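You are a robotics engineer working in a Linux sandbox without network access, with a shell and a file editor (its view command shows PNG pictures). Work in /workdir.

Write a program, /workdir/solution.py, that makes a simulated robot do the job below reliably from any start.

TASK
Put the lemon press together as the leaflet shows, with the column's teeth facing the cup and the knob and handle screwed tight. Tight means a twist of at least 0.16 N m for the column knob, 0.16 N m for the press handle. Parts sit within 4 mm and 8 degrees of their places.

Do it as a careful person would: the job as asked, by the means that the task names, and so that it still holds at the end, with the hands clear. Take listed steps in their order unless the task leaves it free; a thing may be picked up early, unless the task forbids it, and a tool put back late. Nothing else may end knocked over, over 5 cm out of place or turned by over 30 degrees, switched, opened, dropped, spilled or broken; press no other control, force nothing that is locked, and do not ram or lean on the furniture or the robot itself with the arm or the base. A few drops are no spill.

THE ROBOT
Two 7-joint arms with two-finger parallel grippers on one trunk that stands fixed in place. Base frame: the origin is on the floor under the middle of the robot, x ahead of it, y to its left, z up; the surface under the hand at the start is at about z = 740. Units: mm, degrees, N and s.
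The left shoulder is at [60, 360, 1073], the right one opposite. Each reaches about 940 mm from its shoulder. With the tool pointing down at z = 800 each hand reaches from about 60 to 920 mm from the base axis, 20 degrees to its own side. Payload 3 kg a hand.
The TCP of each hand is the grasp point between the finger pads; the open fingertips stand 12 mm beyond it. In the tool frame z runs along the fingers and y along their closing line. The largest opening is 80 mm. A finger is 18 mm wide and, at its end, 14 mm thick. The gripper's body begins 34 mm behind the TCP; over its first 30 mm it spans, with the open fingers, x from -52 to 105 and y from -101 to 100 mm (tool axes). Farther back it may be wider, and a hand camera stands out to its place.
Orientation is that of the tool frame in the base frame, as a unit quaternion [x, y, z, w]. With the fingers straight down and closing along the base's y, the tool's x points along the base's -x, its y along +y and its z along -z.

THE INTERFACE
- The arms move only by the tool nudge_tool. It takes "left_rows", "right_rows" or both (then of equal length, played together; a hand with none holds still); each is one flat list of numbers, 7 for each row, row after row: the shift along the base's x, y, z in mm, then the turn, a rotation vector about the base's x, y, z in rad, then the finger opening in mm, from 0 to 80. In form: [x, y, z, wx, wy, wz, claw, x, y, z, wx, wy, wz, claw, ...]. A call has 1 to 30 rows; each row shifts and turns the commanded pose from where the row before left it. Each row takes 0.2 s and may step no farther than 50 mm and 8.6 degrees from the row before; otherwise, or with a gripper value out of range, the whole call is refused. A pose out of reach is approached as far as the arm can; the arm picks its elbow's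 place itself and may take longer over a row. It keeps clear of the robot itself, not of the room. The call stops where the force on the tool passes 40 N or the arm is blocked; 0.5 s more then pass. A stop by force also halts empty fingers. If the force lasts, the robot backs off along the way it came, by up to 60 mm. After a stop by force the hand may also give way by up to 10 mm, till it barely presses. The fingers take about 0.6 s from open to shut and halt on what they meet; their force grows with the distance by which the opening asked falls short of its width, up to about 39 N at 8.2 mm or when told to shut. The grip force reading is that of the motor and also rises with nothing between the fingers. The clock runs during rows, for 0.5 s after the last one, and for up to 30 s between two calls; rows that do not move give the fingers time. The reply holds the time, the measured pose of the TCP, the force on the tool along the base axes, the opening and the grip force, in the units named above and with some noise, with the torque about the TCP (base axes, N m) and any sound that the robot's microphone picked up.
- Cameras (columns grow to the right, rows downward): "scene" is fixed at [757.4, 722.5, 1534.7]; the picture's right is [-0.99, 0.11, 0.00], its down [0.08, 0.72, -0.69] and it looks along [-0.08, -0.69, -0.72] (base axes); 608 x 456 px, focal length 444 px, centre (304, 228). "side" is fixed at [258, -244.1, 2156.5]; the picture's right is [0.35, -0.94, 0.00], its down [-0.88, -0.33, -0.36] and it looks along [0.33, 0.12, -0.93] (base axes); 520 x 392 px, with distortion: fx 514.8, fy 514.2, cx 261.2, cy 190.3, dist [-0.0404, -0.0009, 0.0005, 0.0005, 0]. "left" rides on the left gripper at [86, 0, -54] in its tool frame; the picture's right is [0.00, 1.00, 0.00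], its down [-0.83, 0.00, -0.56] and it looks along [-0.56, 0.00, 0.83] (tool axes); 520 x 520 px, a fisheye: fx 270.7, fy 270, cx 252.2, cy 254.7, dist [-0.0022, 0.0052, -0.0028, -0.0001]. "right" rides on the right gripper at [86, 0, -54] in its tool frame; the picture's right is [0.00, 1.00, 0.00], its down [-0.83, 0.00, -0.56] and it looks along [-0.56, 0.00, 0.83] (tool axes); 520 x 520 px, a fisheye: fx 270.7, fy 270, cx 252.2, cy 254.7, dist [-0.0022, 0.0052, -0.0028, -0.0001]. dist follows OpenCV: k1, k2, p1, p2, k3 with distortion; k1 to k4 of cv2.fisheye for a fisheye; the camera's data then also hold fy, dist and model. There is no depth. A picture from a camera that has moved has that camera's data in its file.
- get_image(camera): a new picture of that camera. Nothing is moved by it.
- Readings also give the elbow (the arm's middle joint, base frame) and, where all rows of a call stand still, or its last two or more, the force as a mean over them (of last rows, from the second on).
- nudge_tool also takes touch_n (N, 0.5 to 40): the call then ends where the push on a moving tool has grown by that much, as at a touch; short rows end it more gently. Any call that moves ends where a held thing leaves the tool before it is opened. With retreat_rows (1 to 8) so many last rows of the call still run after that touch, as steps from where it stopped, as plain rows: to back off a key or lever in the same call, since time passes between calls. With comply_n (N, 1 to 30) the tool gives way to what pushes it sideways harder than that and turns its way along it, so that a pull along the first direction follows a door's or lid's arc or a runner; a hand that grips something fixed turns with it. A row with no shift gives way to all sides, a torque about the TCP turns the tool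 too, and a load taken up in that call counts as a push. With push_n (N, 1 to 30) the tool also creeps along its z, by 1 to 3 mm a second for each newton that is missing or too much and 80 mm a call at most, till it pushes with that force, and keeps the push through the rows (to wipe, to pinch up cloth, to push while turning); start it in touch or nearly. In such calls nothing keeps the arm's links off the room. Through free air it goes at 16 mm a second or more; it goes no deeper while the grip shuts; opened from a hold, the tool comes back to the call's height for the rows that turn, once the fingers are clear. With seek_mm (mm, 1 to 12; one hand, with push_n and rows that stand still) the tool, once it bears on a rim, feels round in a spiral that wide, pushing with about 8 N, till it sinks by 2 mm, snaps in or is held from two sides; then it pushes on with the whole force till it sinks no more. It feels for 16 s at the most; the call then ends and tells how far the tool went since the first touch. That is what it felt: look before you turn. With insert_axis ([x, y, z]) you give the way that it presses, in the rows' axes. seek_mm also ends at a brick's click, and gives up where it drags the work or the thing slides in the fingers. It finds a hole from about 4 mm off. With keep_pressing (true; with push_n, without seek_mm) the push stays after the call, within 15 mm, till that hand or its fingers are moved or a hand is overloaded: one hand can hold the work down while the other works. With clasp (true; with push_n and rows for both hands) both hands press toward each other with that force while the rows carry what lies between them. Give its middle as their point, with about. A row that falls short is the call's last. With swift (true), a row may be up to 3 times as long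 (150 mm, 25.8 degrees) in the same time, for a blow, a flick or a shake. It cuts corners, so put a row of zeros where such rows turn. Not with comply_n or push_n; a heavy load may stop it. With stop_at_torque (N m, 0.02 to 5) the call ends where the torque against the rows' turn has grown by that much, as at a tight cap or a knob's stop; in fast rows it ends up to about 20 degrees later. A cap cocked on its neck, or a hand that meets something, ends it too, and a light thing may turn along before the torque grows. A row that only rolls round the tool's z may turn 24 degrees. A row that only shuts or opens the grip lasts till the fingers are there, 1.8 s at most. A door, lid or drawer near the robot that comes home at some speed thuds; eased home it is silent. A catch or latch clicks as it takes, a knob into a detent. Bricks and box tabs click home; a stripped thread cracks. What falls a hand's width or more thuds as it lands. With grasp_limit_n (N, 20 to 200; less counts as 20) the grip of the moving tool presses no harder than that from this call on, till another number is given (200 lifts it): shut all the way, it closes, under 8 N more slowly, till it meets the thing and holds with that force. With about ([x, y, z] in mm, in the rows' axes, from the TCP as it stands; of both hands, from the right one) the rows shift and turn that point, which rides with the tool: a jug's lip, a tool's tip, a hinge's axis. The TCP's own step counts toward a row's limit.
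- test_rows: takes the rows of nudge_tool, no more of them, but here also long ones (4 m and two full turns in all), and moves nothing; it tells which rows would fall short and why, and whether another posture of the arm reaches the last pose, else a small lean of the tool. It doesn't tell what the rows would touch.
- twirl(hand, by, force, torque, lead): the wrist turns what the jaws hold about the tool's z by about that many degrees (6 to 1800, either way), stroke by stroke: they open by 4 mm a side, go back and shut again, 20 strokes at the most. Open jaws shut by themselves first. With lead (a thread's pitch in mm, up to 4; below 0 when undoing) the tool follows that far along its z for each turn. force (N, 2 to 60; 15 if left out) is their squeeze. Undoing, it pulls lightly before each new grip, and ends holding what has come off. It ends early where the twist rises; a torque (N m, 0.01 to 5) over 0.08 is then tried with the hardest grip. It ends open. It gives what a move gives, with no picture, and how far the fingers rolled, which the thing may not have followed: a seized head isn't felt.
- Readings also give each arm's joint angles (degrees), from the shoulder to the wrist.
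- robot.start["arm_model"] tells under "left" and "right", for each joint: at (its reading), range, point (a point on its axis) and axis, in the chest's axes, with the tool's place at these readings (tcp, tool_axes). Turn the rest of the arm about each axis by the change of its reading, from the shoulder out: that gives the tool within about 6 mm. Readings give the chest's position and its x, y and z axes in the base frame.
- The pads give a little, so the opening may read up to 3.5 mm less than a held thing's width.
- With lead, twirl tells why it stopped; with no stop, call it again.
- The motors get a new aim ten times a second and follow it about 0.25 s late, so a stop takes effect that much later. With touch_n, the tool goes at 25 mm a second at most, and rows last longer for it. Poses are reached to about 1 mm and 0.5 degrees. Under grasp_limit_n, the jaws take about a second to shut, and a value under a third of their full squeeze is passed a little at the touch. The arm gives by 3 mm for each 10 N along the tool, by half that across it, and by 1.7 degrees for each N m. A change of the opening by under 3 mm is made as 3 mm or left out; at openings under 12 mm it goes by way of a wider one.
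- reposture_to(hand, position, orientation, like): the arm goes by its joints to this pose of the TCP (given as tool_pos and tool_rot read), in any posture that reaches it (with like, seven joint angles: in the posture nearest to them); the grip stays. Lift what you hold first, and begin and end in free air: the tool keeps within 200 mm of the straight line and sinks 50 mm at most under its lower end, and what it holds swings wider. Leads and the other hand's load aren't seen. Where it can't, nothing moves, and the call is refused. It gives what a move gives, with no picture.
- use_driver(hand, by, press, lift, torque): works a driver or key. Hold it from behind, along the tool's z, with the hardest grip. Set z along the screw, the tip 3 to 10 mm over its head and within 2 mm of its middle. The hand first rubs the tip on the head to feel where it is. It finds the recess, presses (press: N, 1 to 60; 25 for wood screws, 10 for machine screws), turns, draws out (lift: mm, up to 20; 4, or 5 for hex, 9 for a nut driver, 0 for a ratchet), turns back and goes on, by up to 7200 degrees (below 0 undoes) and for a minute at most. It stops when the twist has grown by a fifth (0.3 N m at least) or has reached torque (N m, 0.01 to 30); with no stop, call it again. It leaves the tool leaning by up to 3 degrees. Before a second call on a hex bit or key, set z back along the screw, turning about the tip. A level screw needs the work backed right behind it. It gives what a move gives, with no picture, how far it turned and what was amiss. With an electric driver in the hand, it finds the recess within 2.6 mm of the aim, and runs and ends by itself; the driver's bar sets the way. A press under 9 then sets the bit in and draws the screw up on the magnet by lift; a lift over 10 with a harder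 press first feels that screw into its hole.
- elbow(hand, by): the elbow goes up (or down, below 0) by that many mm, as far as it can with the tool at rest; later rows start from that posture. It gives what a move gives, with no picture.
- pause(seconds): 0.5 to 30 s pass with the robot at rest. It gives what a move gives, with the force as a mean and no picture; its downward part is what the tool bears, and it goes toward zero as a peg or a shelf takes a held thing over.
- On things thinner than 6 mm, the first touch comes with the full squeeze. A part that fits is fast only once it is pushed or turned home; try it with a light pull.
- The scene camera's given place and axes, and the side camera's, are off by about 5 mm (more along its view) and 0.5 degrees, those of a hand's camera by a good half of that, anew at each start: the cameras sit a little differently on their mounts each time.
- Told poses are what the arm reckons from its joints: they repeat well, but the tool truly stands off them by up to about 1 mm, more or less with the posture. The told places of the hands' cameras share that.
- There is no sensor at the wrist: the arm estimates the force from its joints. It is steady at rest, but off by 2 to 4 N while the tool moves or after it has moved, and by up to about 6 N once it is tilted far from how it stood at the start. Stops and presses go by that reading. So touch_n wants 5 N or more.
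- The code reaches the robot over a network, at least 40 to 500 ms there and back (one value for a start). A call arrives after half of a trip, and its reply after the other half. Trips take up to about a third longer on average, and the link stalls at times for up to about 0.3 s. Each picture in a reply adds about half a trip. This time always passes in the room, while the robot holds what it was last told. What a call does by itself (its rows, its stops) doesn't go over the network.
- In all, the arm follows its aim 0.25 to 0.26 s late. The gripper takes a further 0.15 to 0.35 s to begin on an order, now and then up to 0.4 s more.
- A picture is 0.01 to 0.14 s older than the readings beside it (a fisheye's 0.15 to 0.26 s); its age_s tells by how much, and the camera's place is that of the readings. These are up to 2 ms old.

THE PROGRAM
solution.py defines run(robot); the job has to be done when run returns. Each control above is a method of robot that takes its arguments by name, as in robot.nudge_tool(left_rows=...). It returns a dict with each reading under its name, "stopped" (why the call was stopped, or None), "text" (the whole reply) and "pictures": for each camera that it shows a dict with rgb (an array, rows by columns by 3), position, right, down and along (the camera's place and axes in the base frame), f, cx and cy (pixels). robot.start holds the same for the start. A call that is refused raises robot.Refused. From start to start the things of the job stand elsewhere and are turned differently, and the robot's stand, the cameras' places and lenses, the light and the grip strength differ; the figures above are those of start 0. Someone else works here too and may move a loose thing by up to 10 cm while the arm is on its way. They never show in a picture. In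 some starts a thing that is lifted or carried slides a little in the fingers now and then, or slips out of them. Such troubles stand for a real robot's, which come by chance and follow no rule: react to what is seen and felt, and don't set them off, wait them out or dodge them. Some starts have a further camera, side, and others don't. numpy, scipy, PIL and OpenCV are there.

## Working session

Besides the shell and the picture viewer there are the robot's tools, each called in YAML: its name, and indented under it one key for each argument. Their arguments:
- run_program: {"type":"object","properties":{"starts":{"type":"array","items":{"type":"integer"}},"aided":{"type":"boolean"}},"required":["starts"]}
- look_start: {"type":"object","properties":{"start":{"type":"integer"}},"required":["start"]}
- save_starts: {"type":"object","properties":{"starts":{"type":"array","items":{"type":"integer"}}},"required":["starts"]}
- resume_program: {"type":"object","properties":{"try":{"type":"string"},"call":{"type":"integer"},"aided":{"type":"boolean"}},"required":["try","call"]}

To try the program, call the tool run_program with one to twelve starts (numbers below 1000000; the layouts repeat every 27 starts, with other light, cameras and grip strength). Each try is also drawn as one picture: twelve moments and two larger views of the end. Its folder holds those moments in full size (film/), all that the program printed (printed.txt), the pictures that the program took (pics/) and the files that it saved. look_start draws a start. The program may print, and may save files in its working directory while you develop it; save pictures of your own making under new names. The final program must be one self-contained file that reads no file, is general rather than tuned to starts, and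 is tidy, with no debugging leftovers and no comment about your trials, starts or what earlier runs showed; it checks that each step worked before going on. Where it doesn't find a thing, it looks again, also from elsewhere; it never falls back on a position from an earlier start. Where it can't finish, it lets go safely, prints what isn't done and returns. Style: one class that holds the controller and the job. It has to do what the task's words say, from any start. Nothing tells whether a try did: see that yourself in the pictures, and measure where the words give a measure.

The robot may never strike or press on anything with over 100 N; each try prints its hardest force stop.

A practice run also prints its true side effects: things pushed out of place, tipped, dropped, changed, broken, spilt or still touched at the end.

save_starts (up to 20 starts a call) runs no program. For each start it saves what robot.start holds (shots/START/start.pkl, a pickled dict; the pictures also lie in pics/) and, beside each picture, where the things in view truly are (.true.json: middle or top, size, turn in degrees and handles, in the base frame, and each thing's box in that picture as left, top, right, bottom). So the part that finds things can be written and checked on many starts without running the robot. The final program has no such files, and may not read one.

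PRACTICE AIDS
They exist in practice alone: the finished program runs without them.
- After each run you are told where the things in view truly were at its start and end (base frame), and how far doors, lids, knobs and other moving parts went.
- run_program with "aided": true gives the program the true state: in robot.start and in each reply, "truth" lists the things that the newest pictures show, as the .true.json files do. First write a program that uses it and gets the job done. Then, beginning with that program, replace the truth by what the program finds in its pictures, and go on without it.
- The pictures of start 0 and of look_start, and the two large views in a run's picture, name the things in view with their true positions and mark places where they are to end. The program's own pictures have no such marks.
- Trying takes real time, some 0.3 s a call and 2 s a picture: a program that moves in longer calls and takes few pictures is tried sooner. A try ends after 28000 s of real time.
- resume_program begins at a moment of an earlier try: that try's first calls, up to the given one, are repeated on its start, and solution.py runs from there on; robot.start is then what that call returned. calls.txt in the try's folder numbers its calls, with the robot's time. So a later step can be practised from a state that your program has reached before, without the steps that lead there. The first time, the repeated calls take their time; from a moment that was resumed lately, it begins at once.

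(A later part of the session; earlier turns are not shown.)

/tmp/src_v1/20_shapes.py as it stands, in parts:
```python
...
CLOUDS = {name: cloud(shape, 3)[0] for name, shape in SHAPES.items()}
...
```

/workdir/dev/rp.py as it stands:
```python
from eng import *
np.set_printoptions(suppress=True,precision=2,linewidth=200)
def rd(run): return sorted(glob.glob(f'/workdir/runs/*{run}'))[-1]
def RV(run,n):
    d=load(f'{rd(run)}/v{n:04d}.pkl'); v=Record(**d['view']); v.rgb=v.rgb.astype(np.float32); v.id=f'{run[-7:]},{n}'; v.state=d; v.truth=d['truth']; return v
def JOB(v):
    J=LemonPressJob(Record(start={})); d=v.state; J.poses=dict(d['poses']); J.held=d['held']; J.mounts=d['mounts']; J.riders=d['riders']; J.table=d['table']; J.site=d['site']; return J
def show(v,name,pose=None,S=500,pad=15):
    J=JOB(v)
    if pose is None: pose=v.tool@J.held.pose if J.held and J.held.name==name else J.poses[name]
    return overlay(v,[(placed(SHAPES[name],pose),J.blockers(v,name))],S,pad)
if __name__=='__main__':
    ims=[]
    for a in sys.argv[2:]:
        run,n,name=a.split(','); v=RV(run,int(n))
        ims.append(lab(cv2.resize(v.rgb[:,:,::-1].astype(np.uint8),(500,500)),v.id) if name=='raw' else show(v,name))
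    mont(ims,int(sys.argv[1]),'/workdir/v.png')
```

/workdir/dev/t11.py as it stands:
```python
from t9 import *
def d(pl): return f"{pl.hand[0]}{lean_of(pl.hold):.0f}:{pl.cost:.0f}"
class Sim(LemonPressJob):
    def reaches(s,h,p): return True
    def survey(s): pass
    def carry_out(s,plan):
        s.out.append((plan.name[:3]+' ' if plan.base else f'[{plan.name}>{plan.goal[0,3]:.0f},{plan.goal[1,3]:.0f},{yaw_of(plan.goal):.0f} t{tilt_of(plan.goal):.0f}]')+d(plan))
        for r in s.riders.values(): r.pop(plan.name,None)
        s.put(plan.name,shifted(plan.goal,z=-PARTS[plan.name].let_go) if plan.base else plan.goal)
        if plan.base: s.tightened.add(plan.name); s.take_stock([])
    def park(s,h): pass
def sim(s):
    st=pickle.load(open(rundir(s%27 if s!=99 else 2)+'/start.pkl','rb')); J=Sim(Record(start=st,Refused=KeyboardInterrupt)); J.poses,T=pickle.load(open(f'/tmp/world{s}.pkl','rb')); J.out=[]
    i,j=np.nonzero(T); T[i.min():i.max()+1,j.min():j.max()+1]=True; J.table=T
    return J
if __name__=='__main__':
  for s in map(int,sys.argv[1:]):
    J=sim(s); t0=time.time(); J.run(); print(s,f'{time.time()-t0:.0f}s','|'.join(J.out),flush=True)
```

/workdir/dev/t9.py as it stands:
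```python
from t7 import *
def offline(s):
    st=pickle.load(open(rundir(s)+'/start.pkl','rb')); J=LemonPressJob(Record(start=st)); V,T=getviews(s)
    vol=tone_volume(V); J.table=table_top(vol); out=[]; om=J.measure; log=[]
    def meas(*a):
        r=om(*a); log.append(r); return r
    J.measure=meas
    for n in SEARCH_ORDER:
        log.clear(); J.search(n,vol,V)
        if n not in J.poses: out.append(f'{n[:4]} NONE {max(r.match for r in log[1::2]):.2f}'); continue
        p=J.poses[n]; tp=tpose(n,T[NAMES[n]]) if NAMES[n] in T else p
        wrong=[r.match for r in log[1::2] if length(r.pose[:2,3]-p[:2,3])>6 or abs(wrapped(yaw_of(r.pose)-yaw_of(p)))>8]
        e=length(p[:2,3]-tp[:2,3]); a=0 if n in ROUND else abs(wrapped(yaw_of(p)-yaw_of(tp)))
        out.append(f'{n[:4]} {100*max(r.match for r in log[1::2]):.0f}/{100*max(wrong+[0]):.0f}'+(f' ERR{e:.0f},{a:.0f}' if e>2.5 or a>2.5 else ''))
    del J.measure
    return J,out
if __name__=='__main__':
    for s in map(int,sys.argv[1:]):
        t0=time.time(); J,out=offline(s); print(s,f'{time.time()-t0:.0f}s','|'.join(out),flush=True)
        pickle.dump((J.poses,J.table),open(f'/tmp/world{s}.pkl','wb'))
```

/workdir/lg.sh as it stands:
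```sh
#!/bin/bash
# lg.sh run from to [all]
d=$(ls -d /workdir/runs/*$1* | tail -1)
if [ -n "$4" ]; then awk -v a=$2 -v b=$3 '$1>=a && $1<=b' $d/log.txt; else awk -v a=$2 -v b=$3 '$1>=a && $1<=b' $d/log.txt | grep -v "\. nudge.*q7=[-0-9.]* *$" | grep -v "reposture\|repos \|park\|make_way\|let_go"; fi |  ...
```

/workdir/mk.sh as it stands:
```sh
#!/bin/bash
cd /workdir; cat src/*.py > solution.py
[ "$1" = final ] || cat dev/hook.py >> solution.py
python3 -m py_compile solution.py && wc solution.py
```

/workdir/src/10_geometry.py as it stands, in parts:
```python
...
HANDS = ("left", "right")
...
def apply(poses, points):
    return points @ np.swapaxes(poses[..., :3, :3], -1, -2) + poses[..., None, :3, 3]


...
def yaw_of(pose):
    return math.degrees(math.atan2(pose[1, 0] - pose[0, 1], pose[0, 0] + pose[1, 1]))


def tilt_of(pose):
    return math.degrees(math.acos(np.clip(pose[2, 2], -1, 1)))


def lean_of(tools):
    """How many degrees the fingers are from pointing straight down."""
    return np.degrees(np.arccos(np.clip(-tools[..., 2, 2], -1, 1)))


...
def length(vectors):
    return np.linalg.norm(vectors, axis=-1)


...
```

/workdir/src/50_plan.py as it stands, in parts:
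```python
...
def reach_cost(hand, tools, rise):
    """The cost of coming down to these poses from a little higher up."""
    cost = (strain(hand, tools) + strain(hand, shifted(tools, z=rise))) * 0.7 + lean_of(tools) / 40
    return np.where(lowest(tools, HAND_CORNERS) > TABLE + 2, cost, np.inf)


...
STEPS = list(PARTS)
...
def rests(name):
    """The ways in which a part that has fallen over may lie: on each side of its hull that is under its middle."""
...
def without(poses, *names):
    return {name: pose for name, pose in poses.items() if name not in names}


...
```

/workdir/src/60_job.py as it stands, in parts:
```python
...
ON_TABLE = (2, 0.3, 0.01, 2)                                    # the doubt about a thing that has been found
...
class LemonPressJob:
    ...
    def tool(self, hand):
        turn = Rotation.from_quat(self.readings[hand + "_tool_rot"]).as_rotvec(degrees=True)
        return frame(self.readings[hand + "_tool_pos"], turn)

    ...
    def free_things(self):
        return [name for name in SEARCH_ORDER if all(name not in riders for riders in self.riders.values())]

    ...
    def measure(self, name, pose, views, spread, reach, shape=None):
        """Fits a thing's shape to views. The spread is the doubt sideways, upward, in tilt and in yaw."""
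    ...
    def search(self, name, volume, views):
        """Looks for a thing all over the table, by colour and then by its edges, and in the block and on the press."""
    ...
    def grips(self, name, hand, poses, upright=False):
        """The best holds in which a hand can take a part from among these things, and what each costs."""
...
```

```bash
cd /workdir; grep -h "> put_down" runs/021_start40/log.txt | cut -c1-170; cat > /tmp/q.py <<'EOF'
import sys; sys.path.insert(0,'/workdir/dev')
from t11 import *
TOO=globals()
import t11
for s in (7,13,22,12):
    J=sim(s); J.grips.__globals__['TOO_HARD']=99
    print(s,{n:(q[:2,3].round().tolist(),round(yaw_of(q))) for n,q in J.poses.items()})
    for gone in ((),('foot',),('foot','handle'),('foot','column'),('foot','handle','column'),tuple(n for n in STEPS if n not in('cup','column'))):
        out=[]
        for hand in HANDS:
            h,c=J.grips('cup',hand,without(J.poses,*gone))
            if len(c): p=J.poses['cup']@h[0]; out.append(f"{hand} {c[0]:.1f} lean{lean_of(p):.0f} reach{reach_cost(hand,p[None],60)[0]:.1f}")
        print('  ',gone,out)
EOF
OMP_NUM_THREADS=1 python3 /tmp/q.py; cat dev/t12.py | head -30
```

```text
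  23   44.7   > put_down <foot left cost 0.5 goal(700.0,22.0,740.0 y-100.0 t0.0) hold(0.0,0.0,55.0 y90.0 t0.0)>
  56  111.2       > put_down <handle left cost 2.1 goal(630.0,350.0,740.0 y-90.0 t0.0) hold(0.0,0.0,100.0 y-45.0 t12.0)>
  82  151.8       > put_down <column left cost 1.4 goal(655.0,450.0,740.0 y0.0 t0.0) hold(0.0,0.0,176.0 y-90.0 t0.0)>
 108  190.2   > put_down <cup left cost 3.6 goal(632.2,34.9,753.0 y20.1 t0.2) hold(0.0,0.0,40.0 y180.0 t36.0)> foot
 141  239.2   > put_down <column left cost 0.2 goal(700.2,22.4,752.7 y-100.1 t0.1) hold(0.0,0.0,176.0 y0.0 t0.0)> foot
 173  284.2   > put_down <arm left cost 0.9 goal(700.6,22.1,835.1 y-101.1 t0.4) hold(-35.5,-90.5,14.0 y-60.0 t0.0)> column
 203  332.6   > put_down <funnel right cost 3.4 goal(632.9,35.1,812.2 y-99.9 t1.9) hold(54.0,0.0,46.0 y180.0 t12.0)> arm
 238  382.7   > put_down <strainer right cost 3.3 goal(631.5,35.4,848.8 y20.2 t2.1) hold(0.0,0.0,24.0 y0.0 t12.0)> funnel
 271  427.1   > put_down <spring left cost 5.4 goal(700.6,23.2,892.7 y-25.2 t0.4) hold(0.0,0.0,33.0 y-30.0 t0.0)> column
 302  472.9   > put_down <head right cost 2.9 goal(699.8,22.8,896.9 y-100.1 t0.4) hold(0.0,-30.0,37.0 y-90.0 t0.0)> column
 330  516.3   > put_down <knob right cost 0.7 goal(699.3,22.3,949.0 y20.4 t0.2) hold(0.0,0.0,16.0 y-30.0 t0.0)> column
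 388  775.6   > put_down <knob left cost 1.4 goal(699.4,22.1,948.9 y80.4 t0.2) hold(0.0,0.0,16.0 y165.0 t0.0)> column
7 {'leaflet': ([979.0, -295.0], -90), 'foot': ([724.0, 53.0], -2), 'block': ([817.0, 229.0], -104), 'column': ([826.0, 263.0], -14), 'handle': ([807.0, 190.0], -104), 'arm': ([683.0, 226.0], -148), 'head': ([648.0, -205.0], -171), 'strainer': ([797.0, -157.0], 0), 'funnel': ([765.0, -372.0], -83), 'cup': ([930.0, 303.0], 0), 'spring': ([907.0, 97.0], 0), 'knob': ([825.0, -256.0], 0)}
   () []
   ('foot',) []
   ('foot', 'handle') []
   ('foot', 'column') ['left 3.8 lean36 reach3.1']
   ('foot', 'handle', 'column') ['left 3.8 lean36 reach3.1']
   ('foot', 'arm', 'funnel', 'strainer', 'spring', 'head', 'knob', 'handle') []
13 {'leaflet': ([970.0, -270.0], -92), 'foot': ([659.0, 5.0], 97), 'block': ([784.0, 236.0], -99), 'column': ([789.0, 270.0], -9), 'handle': ([778.0, 196.0], -99), 'arm': ([664.0, 250.0], -18), 'head': ([663.0, -259.0], 176), 'strainer': ([784.0, -133.0], 0), 'funnel': ([658.0, -383.0], -100), 'cup': ([914.0, 213.0], 0), 'spring': ([731.0, 372.0], 0), 'knob': ([793.0, -288.0], 0)}
   () []
   ('foot',) []
   ('foot', 'handle') []
   ('foot', 'column') ['left 10.5 lean24 reach4.1']
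   ('foot', 'handle', 'column') ['left 2.4 lean36 reach2.4']
   ('foot', 'arm', 'funnel', 'strainer', 'spring', 'head', 'knob', 'handle') []
22 {'leaflet': ([982.0, -203.0], -91), 'foot': ([742.0, 61.0], -98), 'block': ([804.0, 358.0], -99), 'column': ([810.0, 393.0], -9), 'handle': ([798.0, 318.0], -99), 'arm': ([597.0, 260.0], 95), 'head': ([735.0, -102.0], -86), 'strainer': ([821.0, -194.0], 0), 'funnel': ([707.0, -338.0], 140), 'cup': ([919.0, 386.0], 0), 'spring': ([764.0, 198.0], 0), 'knob': ([629.0, -224.0], 0)}
   () []
   ('foot',) []
   ('foot', 'handle') []
   ('foot', 'column') ['left 6.7 lean36 reach4.0']
   ('foot', 'handle', 'column') ['left 2.8 lean36 reach2.1']
   ('foot', 'arm', 'funnel', 'strainer', 'spring', 'head', 'knob', 'handle') []
12 {'leaflet': ([985.0, -286.0], -90), 'foot': ([656.0, 14.0], 88), 'block': ([774.0, 259.0], -83), 'column': ([770.0, 294.0], 7), 'handle': ([779.0, 219.0], -83), 'arm': ([658.0, 226.0], -153), 'head': ([656.0, -217.0], 78), 'strainer': ([792.0, -375.0], 0), 'funnel': ([649.0, -369.0], -3), 'cup': ([891.0, 206.0], 0), 'spring': ([870.0, -10.0], 0), 'knob': ([725.0, -110.0], 0)}
   () []
   ('foot',) []
   ('foot', 'handle') ['left 2.5 lean36 reach1.8']
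   ('foot', 'column') []
   ('foot', 'handle', 'column') ['left 2.1 lean24 reach2.1']
   ('foot', 'arm', 'funnel', 'strainer', 'spring', 'head', 'knob', 'handle') ['left 2.5 lean36 reach1.8']
from t9 import *
np.seterr(invalid='ignore')
ims=[]
for s in map(int,sys.argv[1:]):
    st=pickle.load(open(rundir(s%27)+'/start.pkl','rb')); J=LemonPressJob(Record(start=st)); J.poses,J.table=pickle.load(open(f'/tmp/world{s}.pkl','rb'))
    H=J.obstacles(J.poses); im=cv2.applyColorMap((np.clip(H-730,0,220)/220*255).astype(np.uint8),cv2.COLORMAP_TURBO); im[H==0]=255
    im=cv2.resize(im,None,fx=2,fy=2,interpolation=0); px=lambda p:(int((p[1]+660)/2),int((p[0]-500)/2))
    for h in HANDS: cv2.circle(im,px(SHOULDERS[h]),390,(150,150,150),1)
    bad=[]
    for n in PARTS:
        c=min([np.inf]+[x for h in HANDS for x in J.grasp_costs(n,h,J.poses)[1][:1]])
        cv2.putText(im,f'{n[:3]}{c:.0f}',px(J.poses[n][:2,3]+[-22,-25]),0,.45,(0,0,255) if c>5 else (0,0,0),1,cv2.LINE_AA)
    ims.append(lab(im,str(s)))
mont(ims,3,'/workdir/v.png')
```

```bash
cd /workdir/dev; export OMP_NUM_THREADS=1; sed -i "s/J.riders=d\['riders'\];/J.riders=d['riders']; J.fitted=J.riders['foot'];/" rp.py; cat > t14.py <<'EOF'
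from rp import *
import sys
for run in sys.argv[1:]:
    L=open(rd(run)+'/log.txt').read().split('\n'); ids=[]
    for i,l in enumerate(L):
        if '> pick' in l:
            for m in L[i:i+14]:
                k=re.search(r'locate \w+ \[v(\d+)\]',m)
                if k: ids.append(int(k.group(1))); break
    out=[]
    for n in ids:
        v=RV(run,n); J=JOB(v)
        for name in J.free_things():
            if name in J.poses and length(J.poses[name][:2,3]-v.tool[:2,3])<260:
                r=J.measure(name,J.poses[name],[v],ON_TABLE,6)
                if r.seen>0.3 and r.match<0.5: out.append(f'{n}:{name} m{r.match:.2f} s{r.seen:.2f} d{length(J.poses[name][:2,3]-v.eye[:2,3]):.0f}')
    print(run,len(ids),' | '.join(out),flush=True)
EOF
(python3 t14.py 020_start27 020_start28 020_start30 020_start31 021_start29 021_start32 021_start33 021_start35 > /tmp/a.txt 2>&1 & python3 t14.py 021_start36 021_start37 021_start38 021_start39 021_start40 021_start41 021_start42 021_start43 > /tmp/b.txt 2>&1; wait); cat /tmp/a.txt /tmp/b.txt
```

```text
020_start27 11 
020_start28 12 
020_start30 11 59:cup m0.16 s0.79 d86
020_start31 7 
021_start29 2 54:spring m0.16 s0.92 d55
021_start32 11 
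021_start33 11 186:strainer m0.16 s0.87 d73
021_start35 10 
021_start36 3 
021_start37 11 
021_start38 8 136:cup m0.34 s0.69 d101 | 162:cup m0.32 s0.69 d101 | 188:cup m0.35 s0.68 d102 | 214:cup m0.34 s0.68 d102 | 240:cup m0.35 s0.69 d101
021_start39 12 
021_start40 12 
021_start41 10 
021_start42 11 
021_start43 12 67:cup m0.20 s0.79 d87
```

```bash
cd /workdir/dev; export OMP_NUM_THREADS=1; cat > /tmp/q.py <<'EOF'
import sys; sys.path.insert(0,'/workdir/dev')
from rp import *
for n in STEPS[1:]:
    print(n,[(round(tilt_of(r)),r[2,:3].round(2).tolist(),round(apply(r,CLOUDS[n])[:,2].max())) for r in rests(n)])
EOF
python3 /tmp/q.py; cd ..; ./mk.sh; grep -h "DROP" runs/02[01]*/printed.txt | grep -o "DROP[^|]*" 
```

```text
cup [(89, [-1.0, 0.0, 0.02], 55), (180, [-0.0, 0.0, -1.0], 52)]
column [(93, [0.0, -1.0, -0.05], 28), (93, [-1.0, 0.0, -0.05], 28), (93, [1.0, 0.0, -0.05], 28), (93, [0.0, 1.0, -0.05], 28), (180, [-0.0, 0.0, -1.0], 202)]
arm [(172, [0.0, 0.14, -0.99], 31), (90, [0.94, -0.34, 0.0], 92), (90, [-0.94, -0.34, 0.0], 92), (90, [0.0, -1.0, 0.0], 134), (90, [0.1, 1.0, 0.0], 135)]
funnel [(180, [-0.0, 0.0, -1.0], 49), (47, [-0.51, 0.53, 0.68], 73), (47, [-0.51, -0.53, 0.68], 73), (38, [-0.61, 0.0, 0.79], 72), (47, [-0.07, 0.73, 0.68], 73), (47, [-0.07, -0.73, 0.68], 73), (47, [0.47, 0.57, 0.68], 75), (47, [0.47, -0.57, 0.68], 76), (47, [0.73, 0.07, 0.68], 89)]
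strainer [(135, [-0.71, 0.0, -0.71], 53)]
spring [(180, [-0.0, 0.0, -1.0], 32), (90, [-1.0, 0.0, 0.0], 35)]
head [(167, [0.23, 0.01, -0.97], 47), (132, [-0.63, 0.39, -0.67], 78), (90, [0.98, -0.18, -0.0], 75), (73, [-0.93, 0.23, 0.3], 79), (90, [0.0, -1.0, 0.0], 123), (90, [0.45, -0.89, -0.0], 121)]
knob [(180, [-0.0, 0.0, -1.0], 20), (136, [-0.69, 0.0, -0.72], 32), (90, [-1.0, 0.0, 0.0], 30)]
handle [(87, [-1.0, 0.0, 0.05], 27), (180, [-0.0, 0.0, -1.0], 115)]
 1468  9035 77060 solution.py
DROP cup at [724. 501. 887.] -> [840.0, 519.0, 768.0] tilt 89 
DROP knob at [744. -14. 968.] -> [686.0, 5.0, 952.0] tilt 1 
```

run_program:
  starts: [27,31,36,38]
  aided: true

```text
start 27: the program ran to its end; ended at 1207 s after 642 calls; force stops 0; side effects: none; picture: runs/031_start27/film.png
truly, at the start (base frame, mm): press foot middle [658.0, -35.0, 776.0], turned 79.0 degrees; juice cup middle [717.0, 247.0, 766.0], turned 120.0 degrees; toothed column middle [921.0, 132.0, 847.0], turned -25.0 degrees; ring arm middle [665.0, 130.0, 753.0], turned 74.0 degrees; juice funnel middle [686.0, -394.0, 764.0], turned -154.0 degrees; strainer cone middle [815.0, -142.0, 758.0], turned 98.0 degrees; return spring middle [756.0, 394.0, 758.0], turned 61.0 degrees; press head middle [686.0, -234.0, 763.0], turned 161.0 degrees; column knob middle [788.0, 52.0, 750.0], turned 87.0 degrees; press handle middle [889.0, 64.0, 833.0], turned -115.0 degrees; drying block middle [906.0, 100.0, 764.0], turned -115.0 degrees; press leaflet middle [976.0, -304.0, 873.0], turned -88.0 degrees
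truly, at the end (base frame, mm): press foot middle [664.0, -89.0, 776.0], turned -60.0 degrees; juice cup middle [643.0, -102.0, 778.0], turned 90.0 degrees; toothed column middle [703.0, -67.0, 853.0], turned -60.0 degrees; ring arm middle [660.0, -91.0, 848.0], turned -60.0 degrees; juice funnel middle [649.0, -111.0, 836.0], turned -60.0 degrees; strainer cone middle [642.0, -103.0, 867.0], turned 113.0 degrees; return spring middle [704.0, -67.0, 880.0], turned 45.0 degrees; press head middle [670.0, -97.0, 920.0], turned -60.0 degrees; column knob middle [788.0, 52.0, 750.0], turned 87.0 degrees; press handle middle [889.0, 64.0, 833.0], turned -115.0 degrees
Looking again: the foot is not where it was.
Looking again: the left hand was held up on its way.
Looking again: the left hand was held up on its way.
Looking again: the left hand was held up on its way.
Looking again: the left hand was held up on its way.
Looking again: the left hand was held up on its way.
Looking again: the left hand was held up on its way.
Looking again: the left hand was held up on its way.
Looking again: the left hand was held up on its way.
Looking again: the left hand was held up on its way.
Stopped: there is no way to fit the knob. Not fitted: knob, handle.
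calls 642 wall 660s aside:foot | !!@28 | aside:foot | !!@364 | !!@395 | !!@426 | !!@457 | !!@488 | !!@519 | !!@550 | !!@581 | !!@612

start 31: the program ran to its end; ended at 1283 s after 622 calls; force stops 0; side effects: none; picture: runs/031_start31/film.png
truly, at the start (base frame, mm): press foot middle [690.0, 76.0, 776.0], turned -27.0 degrees; juice cup middle [701.0, 474.0, 766.0], turned 77.0 degrees; toothed column middle [772.0, 346.0, 847.0], turned -12.0 degrees; ring arm middle [626.0, 312.0, 753.0], turned 92.0 degrees; juice funnel middle [678.0, -299.0, 764.0], turned 152.0 degrees; strainer cone middle [883.0, 117.0, 758.0], turned -36.0 degrees; return spring middle [866.0, 346.0, 758.0], turned 80.0 degrees; press head middle [745.0, -109.0, 763.0], turned 109.0 degrees; column knob middle [610.0, -147.0, 750.0], turned -120.0 degrees; press handle middle [756.0, 273.0, 833.0], turned -102.0 degrees; drying block middle [765.0, 312.0, 764.0], turned -102.0 degrees; press leaflet middle [948.0, -263.0, 873.0], turned -89.0 degrees
truly, at the end (base frame, mm): press foot middle [656.0, 31.0, 776.0], turned -100.0 degrees; juice cup middle [632.0, 35.0, 778.0], turned 37.0 degrees; toothed column middle [700.0, 23.0, 853.0], turned -100.0 degrees; ring arm middle [651.0, 31.0, 848.0], turned -100.0 degrees; juice funnel middle [634.0, 23.0, 836.0], turned -77.0 degrees; strainer cone middle [630.0, 35.0, 873.0], turned -48.0 degrees; return spring middle [699.0, 23.0, 880.0], turned 29.0 degrees; press head middle [655.0, 21.0, 920.0], turned -100.0 degrees; column knob middle [699.0, 23.0, 952.0], turned -115.0 degrees; press handle middle [689.0, -19.0, 991.0], turned -129.0 degrees
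The press is put together.
calls 622 wall 792s aside:foot

start 36: the program ran to its end; ended at 497 s after 267 calls; force stops 0; side effects: none; picture: runs/031_start36/film.png
truly, at the start (base frame, mm): press foot middle [866.0, 55.0, 776.0], turned 108.0 degrees; juice cup middle [635.0, -15.0, 766.0], turned -6.0 degrees; toothed column middle [805.0, 267.0, 847.0], turned -6.0 degrees; ring arm middle [645.0, 204.0, 753.0], turned 74.0 degrees; juice funnel middle [802.0, -331.0, 764.0], turned -146.0 degrees; strainer cone middle [759.0, -133.0, 758.0], turned 69.0 degrees; return spring middle [661.0, 338.0, 758.0], turned 136.0 degrees; press head middle [629.0, -351.0, 763.0], turned -22.0 degrees; column knob middle [653.0, -112.0, 750.0], turned 107.0 degrees; press handle middle [797.0, 193.0, 833.0], turned -96.0 degrees; drying block middle [801.0, 232.0, 764.0], turned -96.0 degrees
truly, at the end (base frame, mm): press foot middle [866.0, 55.0, 776.0], turned 108.0 degrees; juice cup middle [705.0, 450.0, 766.0], turned 25.0 degrees; toothed column middle [805.0, 267.0, 847.0], turned -6.0 degrees; ring arm middle [645.0, 204.0, 753.0], turned 74.0 degrees; juice funnel middle [802.0, -331.0, 764.0], turned -146.0 degrees; strainer cone middle [759.0, -133.0, 758.0], turned 69.0 degrees; return spring middle [661.0, 338.0, 758.0], turned 136.0 degrees; press head middle [629.0, -351.0, 763.0], turned -22.0 degrees; column knob middle [653.0, -112.0, 750.0], turned 107.0 degrees; press handle middle [797.0, 193.0, 833.0], turned -96.0 degrees
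Looking again: the left hand was held up on its way.
Looking again: the left hand was held up on its way.
Looking again: the left hand was held up on its way.
Looking again: the left hand was held up on its way.
Looking again: the left hand was held up on its way.
Looking again: the left hand was held up on its way.
Looking again: the left hand was held up on its way.
Looking again: the left hand was held up on its way.
Looking again: the left hand was held up on its way.
Stopped: there is no way to fit the cup. Not fitted: cup, column, arm, funnel, strainer, spring, head, knob, handle.
calls 267 wall 306s aside:cup | aside:foot | !!@52 | aside:foot | !!@76 | aside:foot | !!@100 | aside:foot | !!@124 | aside:foot | !!@148 | aside:foot | !!@172 | aside:foot | !!@196 | aside:foot | !!@220 | aside:foot | !!@244 | aside:foot

start 38: the program ran to its end; ended at 308 s after 158 calls; force stops 0; side effects: none; picture: runs/031_start38/film.png
truly, at the start (base frame, mm): press foot middle [774.0, -19.0, 776.0], turned -93.0 degrees; juice cup middle [725.0, 501.0, 766.0], turned 86.0 degrees; toothed column middle [776.0, 352.0, 847.0], turned 20.0 degrees; ring arm middle [637.0, 292.0, 753.0], turned 156.0 degrees; juice funnel middle [667.0, -337.0, 764.0], turned 154.0 degrees; strainer cone middle [903.0, 132.0, 758.0], turned 2.0 degrees; return spring middle [616.0, -52.0, 758.0], turned 63.0 degrees; press head middle [704.0, -179.0, 763.0], turned -159.0 degrees; column knob middle [818.0, -307.0, 750.0], turned 71.0 degrees; press handle middle [801.0, 282.0, 833.0], turned -70.0 degrees
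truly, at the end (base frame, mm): press foot middle [710.0, 16.0, 776.0], turned -159.0 degrees; juice cup middle [545.0, -2.0, 767.0], turned -98.0 degrees; toothed column middle [776.0, 352.0, 847.0], turned 20.0 degrees; ring arm middle [637.0, 292.0, 753.0], turned 156.0 degrees; juice funnel middle [667.0, -337.0, 764.0], turned 154.0 degrees; strainer cone middle [705.0, 201.0, 758.0], turned 92.0 degrees; return spring middle [616.0, -52.0, 758.0], turned 63.0 degrees; press head middle [704.0, -179.0, 763.0], turned -159.0 degrees; column knob middle [818.0, -307.0, 750.0], turned 71.0 degrees; press handle middle [801.0, 282.0, 833.0], turned -70.0 degrees
Looking again: the cup slipped out of the fingers.
Stopped: the cameras did not find the cup. Not fitted: cup, column, arm, funnel, strainer, spring, head, knob, handle.
calls 158 wall 214s aside:strainer | aside:foot | !!@96 | !!@158
```

```bash
cd /workdir; ./lg.sh 031_start27 345 366 all | cut -c1-190; echo; ./lg.sh 031_start36 46 54 all | cut -c1-190
```

```text
 345 641.0 . nudge r (676.1,-81.8,936.0 y-150.1 t0.5) g17.7/42 F[-1.0, -0.9, -3.2] T[-0.03, 0.05, 0.04] q7=-176.6 {'touch_n': 7} STOP row 18 (right hand): TOUCH
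 346 642.8 . pause r (676.3,-81.7,936.1 y-150.1 t0.5) g17.7/43 F[-1.0, -0.8, -3.7] T[-0.03, 0.08, 0.02] q7=-176.6 {'seconds': 1} 
 346 642.8 < lower = (701.7,-66.9,896.5 y-60.0 t0.3) 
 346 642.8 > let_go 
 347 644.6 . nudge r (676.6,-81.6,935.8 y-150.1 t0.5) g26.9/0 F[-0.3, -0.3, 1.1] T[-0.04, 0.04, 0.08] q7=-176.6 
 348 646.6 . nudge r (676.2,-81.8,980.9 y-150.1 t0.5) g26.9/0 F[-0.9, 0.5, 1.7] T[-0.05, -0.05, -0.03] q7=-177.5 
 348 646.6 < let_go = None 
 349 648.1 . nudge r (651.6,-38.5,980.8 y-150.1 t0.5) g26.9/0 F[-0.6, -0.6, 0.3] T[0.04, -0.05, -0.03] q7=-172.9 
 351 650.3 . nudge r (700.9,-125.4,980.4 y-150.2 t0.5) g26.9/0 F[-0.2, 0.7, 0.7] T[-0.19, 0.13, -0.05] q7=-181.8 
 353 657.7 . nudge r (610.7,-35.2,981.0 y2.5 t0.3) g79.8/0 F[0.5, 0.2, 1.2] T[-0.05, 0.09, -0.01] q7=26.8 
 354 660.2 . nudge r (589.8,-12.8,980.0 y-45.6 t0.3) g79.8/0 F[-0.5, 0.4, 0.5] T[-0.08, -0.05, -0.01] q7=76.4 
 355 661.7 . nudge r (590.0,-14.2,935.9 y-45.6 t0.3) g79.8/0 F[0.2, 0.6, 0.4] T[-0.14, 0.13, 0.04] q7=76.0 
 357 665.5 . nudge r (568.2,-131.6,936.1 y24.1 t0.2) g79.8/0 F[-0.2, 0.9, 1.6] T[-0.23, 0.08, -0.07] q7=-0.3 
 359 669.3 . nudge r (670.7,-193.3,935.5 y94.1 t0.2) g79.8/0 F[-0.9, -1.2, 2.0] T[0.03, -0.05, -0.02] q7=-77.2 
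 360 669.3 > park right
 361 671.5 . nudge r (670.2,-193.4,1031.0 y94.1 t0.4) g79.8/0 F[0.5, 0.3, 0.1] T[-0.14, 0.08, -0.02] q7=-77.6 
 362 674.5 . repos r (420.0,-339.9,1089.8 y0.0 t0.1) g79.8/0 F[0.0, -0.1, 1.4] T[-0.02, 0.0, -0.16] q7=3.3 {'position': [420.0, -340.0, 1090.0], 'orientation': [0, 1, 0, 0], 'like': [9.5, 2.
 362 674.5 < park = None 
 362 674.5 fit m0.74 s0.48 d[0.3 0.8 2.3] r[ 2. 0.3 -0.2]
 362 674.5 locate head [v350 v352 v356 v358 v360] [1.50 1.50 2 2] 16 = 0.74 (702.5,-66.8,898.8 y-60.2 t2.1) ERR(-0.7,0.6,1.0 y-0) truetilt 2 z894.0
 362 674.5 > take_stock [v350 v352 v356 v358 v360]
 362 674.5 fit m0.71 s0.26 d[ 0.2 -0.3 0.1] r[-0.1 -0.4 0. ]
 362 674.5 fit m0.47 s0.43 d[ 0.5 -1. -1.1] r[2.6 0.7 2.9]
 362 674.5 fit m0.47 s0.42 d[-0.7 -1.5 0.2] r[-2.2 -2.9 2.6]
 362 674.5 fit m0.51 s0.41 d[ 1.7 -0.4 -0.3] r[-1.8 -0.2 -2.9]
 362 674.5 fit m0.52 s0.40 d[ 2.8 -0.4 -0.3] r[-1.8 -1. -8.4]
 362 674.5 fit m0.51 s0.40 d[-3.2 0.5 -1.5] r[-1.9 3.2 -1. ]
 362 674.5 fit m0.48 s0.44 d[ 0.9 -0.1 -0.6] r[-3.2 -1.8 -9.2]
 362 674.5 fit m0.47 s0.45 d[-2.3 -1.9 0.3] r[3. 1.6 2.1]
 362 674.5 fit m0.51 s0.45 d[ 0.6 0.6 -2.9] r[-1.2 -0.5 1.1]
 362 674.5 fit m0.47 s0.46 d[ 1.7 -3.6 0.7] r[-0.6 3. 0.1]
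 362 674.5 fit m0.50 s0.46 d[ 1.3 0.1 -0.2] r[ 1.7 -2.3 -0.9]
 362 674.5 fit m0.51 s0.45 d[ 0.6 -0.6 -1.4] r[ 5.1 -2.7 -3.8]
 362 674.5 fit m0.48 s0.40 d[-1.1 2.5 -0.4] r[-2.1 -1.9 5.4]
 362 674.5 find_on_press strainer [v350 v352 v356 v358 v360] = m0.71 s0.26(642.3,-102.0,850.4 y-59.6 t2.5) 
 362 674.5 < take_stock = None cup column arm funnel strainer spring head
 362 674.5 < carry_out = None cpu3
 362 674.5 hindrances knob = [] 
 363 674.5 feasible [<knob left cost 5.2 goal(701.5,-66.8,949.5 y-15.0 t0.3) hold(0.0,0.0,16.0 y-0.0 t0.0)> = <knob left cost 5.2 goal(701.5,-66.8,949.5 y-15.0 t0.3) hold(0.0,0.0,16.0 y-0.0 
 363 674.5 next_plan = <knob left cost 5.2 goal(701.5,-66.8,949.5 y-15.0 t0.3) hold(0.0,0.0,16.0 y-0.0 t0.0)> 
 363 674.5 > carry_out <knob left cost 5.2 goal(701.5,-66.8,949.5 y-15.0 t0.3) hold(0.0,0.0,16.0 y-0.0 t0.0)>
 363 674.5 > grasp <knob left cost 5.2 goal(701.5,-66.8,949.5 y-15.0 t0.3) hold(0.0,0.0,16.0 y-0.0 t0.0)>
 364 681.1 . nudge l (773.4,65.3,1089.4 y0.2 t0.0) g52.0/0 F[-0.3, 1.3, 0.7] T[-0.22, -0.15, 0.11] q7=24.6 
 364 681.1 !! the left hand was held up on its way
 364 681.1 > park left
 365 682.4 . nudge l (773.3,65.6,1089.8 y0.2 t0.1) g52.0/0 F[-0.3, 1.3, 0.7] T[-0.23, -0.16, 0.11] q7=24.6 
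 366 686.8 . repos l (420.2,399.9,1090.4 y-0.1 t0.2) g52.0/0 F[0.6, 1.3, 0.5] T[-0.18, 0.11, -0.01] q7=-5.9 {'position': [420.0, 400.0, 1090.0], 'orientation': [0, 1, 0, 0], 'like': [7.6, 6.
 366 686.8 < park = None 
 366 686.8 > survey 
 366 686.8 > park right
 366 686.8 < park = None 

 46 99.9 . nudge l (733.4,477.4,895.0 y-44.6 t0.3) g63.9/0 F[1.5, 0.4, 0.1] T[-0.1, 0.0, -0.03] q7=-47.5 
 47 101.0 . nudge l (740.8,485.5,894.3 y-44.6 t0.4) g63.9/0 F[-0.9, -2.2, 2.3] T[0.08, -0.27, -0.01] q7=-48.1 
 48 101.0 > park left
 49 103.2 . nudge l (740.7,485.3,1030.4 y-44.6 t0.5) g63.9/0 F[1.9, 1.3, 0.6] T[-0.37, 0.15, 0.01] q7=-50.1 
 50 105.9 . repos l (419.5,399.4,1089.5 y-0.1 t0.4) g63.9/0 F[1.2, 1.3, 3.2] T[-0.16, -0.02, 0.05] q7=-13.0 {'position': [420.0, 400.0, 1090.0], 'orientation': [0, 1, 0, 0], 'like': [2.1, 0.
 50 105.9 < park = None 
 50 105.9 fit m0.71 s0.74 d[-0.3 0.9 0.2] r[-0.2 -0.5 0. ]
 50 105.9 locate cup [v44 v48] [1.50 1.50 2 2] 16 = 0.71 (705.1,450.4,741.8 y30.0 t0.3) ERR(-0.0,0.3,1.7 y5) truetilt 0 z740.0
 50 105.9 < carry_out = None 
 51 105.9 feasible [<foot left cost 4.3 goal(700.0,66.0,740.0 y-100.0 t0.0) hold(0.0,0.0,55.0 y90.0 t12.0)> = <foot left cost 4.3 goal(700.0,66.0,740.0 y-100.0 t0.0) hold(0.0,0.0,55.0 y90.0 
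 51 105.9 next_plan = <foot left cost 4.3 goal(700.0,66.0,740.0 y-100.0 t0.0) hold(0.0,0.0,55.0 y90.0 t12.0)> 
 51 105.9 > carry_out <foot left cost 4.3 goal(700.0,66.0,740.0 y-100.0 t0.0) hold(0.0,0.0,55.0 y90.0 t12.0)>
 51 105.9 > grasp <foot left cost 4.3 goal(700.0,66.0,740.0 y-100.0 t0.0) hold(0.0,0.0,55.0 y90.0 t12.0)>
 52 112.8 . nudge l (804.5,58.8,1088.9 y-154.9 t11.7) g61.0/0 F[0.5, 0.8, 1.7] T[0.0, 0.04, -0.18] q7=-127.0 
 52 112.8 !! the left hand was held up on its way
 52 112.8 > park left
 53 113.9 . nudge l (804.6,58.8,1089.5 y-154.9 t11.6) g61.0/0 F[0.5, 1.7, 1.6] T[-0.11, 0.05, -0.25] q7=-127.0 
 54 118.2 . repos l (419.6,399.5,1090.2 y0.0 t0.0) g61.0/0 F[0.4, -0.7, 2.6] T[-0.09, -0.13, 0.15] q7=-12.4 {'position': [420.0, 400.0, 1090.0], 'orientation': [0, 1, 0, 0], 'like': [2.1, 0.
 54 118.2 < park = None 
 54 118.2 > survey 
 54 118.2 > park right
 54 118.2 < park = None 
```

```bash
cd /workdir; grep -n "find_on_press\|take_stock =\|> screw\|> carry_out\|locate funnel\|locate strainer" runs/031_start31/log.txt | sed 's/  */ /g' | cut -c1-200
```

```text
34: 22 36.7 locate strainer [v8 v10 v20 v4] [2 0.30 0.01 2] 4 = 0.80 (884.1,115.5,740.3 y0.0 t0.0) ERR(1.1,-1.5,0.3 y36) truetilt 0 z740.0
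36: 22 36.7 locate funnel [v16 v18 v14 v20] [2 0.30 0.01 2] 4 = 0.77 (687.8,-304.1,740.0 y151.6 t0.0) ERR(-0.2,0.2,-0.0 y-0) truetilt 0 z740.0
45: 22 36.7 < take_stock = None 
50: 23 36.7 > carry_out <foot left cost 0.2 goal(700.0,22.0,740.0 y-100.0 t0.0) hold(0.0,-0.0,55.0 y-0.0 t0.0)>
103: 51 110.4 > carry_out <cup left cost 0.0 goal(631.1,34.2,752.7 y-39.8 t0.2) hold(0.0,0.0,40.0 y60.0 t0.0)>
162: 91 178.5 < take_stock = None cup
167: 92 178.5 > carry_out <column left cost 0.2 goal(701.1,22.4,752.4 y-99.8 t0.2) hold(0.0,0.0,176.0 y0.0 t0.0)>
226: 130 241.3 < take_stock = None cup column
231: 131 241.3 > carry_out <arm left cost 1.4 goal(700.8,22.8,835.6 y-99.6 t0.3) hold(41.0,-70.0,14.0 y-90.0 t0.0)>
293: 175 317.9 < take_stock = None cup column arm
298: 176 317.9 > carry_out <funnel right cost 3.6 goal(632.3,34.0,811.5 y-99.8 t1.9) hold(54.0,-0.0,46.0 y180.0 t12.0)>
308: 180 324.1 locate funnel [v180] [4 0.30 0.30 3] 20 = 0.67 (688.0,-303.8,740.0 y151.5 t0.1) ERR(-0.1,0.6,-0.0 y-1) truetilt 0 z740.0
355: 217 386.3 locate funnel [v206 v208 v211 v213 v215] [1.50 1.50 2 2] 16 = 0.72 (631.9,37.4,811.8 y-99.6 t2.7) ERR(-0.0,1.1,1.2 y0) truetilt 2 z810.0
357: 217 386.3 < take_stock = None cup column arm funnel
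362: 218 386.3 > carry_out <strainer left cost 7.6 goal(630.2,37.3,849.7 y-24.6 t2.7) hold(0.0,0.0,24.0 y-30.0 t24.0)>
373: 222 394.2 locate strainer [v222] [4 0.30 0.30 3] 20 = 0.65 (882.8,116.0,740.6 y0.0 t0.1) ERR(-0.2,-1.0,0.5 y36) truetilt 0 z740.0
396: 237 417.8 locate funnel [v232 v234 v237] [1.50 0.80 0.70 1.20] = 0.67 (632.0,35.1,811.7 y-99.8 t3.0) ERR(-0.1,-0.7,1.0 y0) truetilt 2 z810.0
415: 254 447.0 locate strainer [v243 v245 v248 v250 v252] [1.50 1.50 2 2] 16 = 0.60 (630.2,36.0,850.4 y-24.7 t2.6) ERR(-0.5,-0.9,1.8 y36) truetilt 2 z847.0
417: 254 447.0 < take_stock = None cup column arm funnel strainer
422: 255 447.0 > carry_out <spring left cost 7.3 goal(699.8,23.2,880.7 y-54.5 t0.7) hold(0.0,0.0,33.0 y-0.0 t12.0)>
492: 295 515.1 find_on_press strainer [v284 v286 v289 v291 v293] = m0.71 s0.61(630.4,35.7,850.6 y-99.7 t2.2) 
493: 295 515.1 < take_stock = None cup column arm funnel strainer spring
498: 296 515.1 > carry_out <head right cost 3.9 goal(699.4,23.4,897.0 y-99.7 t0.7) hold(0.0,-30.0,37.0 y-90.0 t0.0)>
586: 346 603.3 find_on_press strainer [v334 v336 v340 v342 v344] = m0.69 s0.28(630.2,37.6,850.8 y-99.8 t2.5) 
587: 346 603.3 < take_stock = None cup column arm funnel strainer spring head
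592: 347 603.3 > carry_out <knob right cost 0.7 goal(698.6,25.0,949.4 y5.6 t0.8) hold(0.0,-0.0,16.0 y120.0 t0.0)>
631: 371 643.3 > screw_down knob right
786: 509 1001.0 find_on_press strainer [v498 v500 v503 v505 v507] = m0.55 s0.34(625.6,35.8,848.3 y-99.8 t4.7) 
787: 509 1001.0 < take_stock = None cup column arm funnel strainer spring head knob
792: 510 1001.0 > carry_out <handle left cost 0.1 goal(691.2,-15.4,941.4 y-129.5 t2.1) hold(0.0,0.0,100.0 y15.0 t0.0)>
834: 537 1043.6 > screw_down handle left
936: 622 1283.0 find_on_press strainer [v610 v613 v616 v618 v620] = m0.51 s0.26(629.4,39.0,849.8 y-99.8 t3.1) 
937: 622 1283.0 < take_stock = None cup column arm funnel strainer spring head knob handle
```

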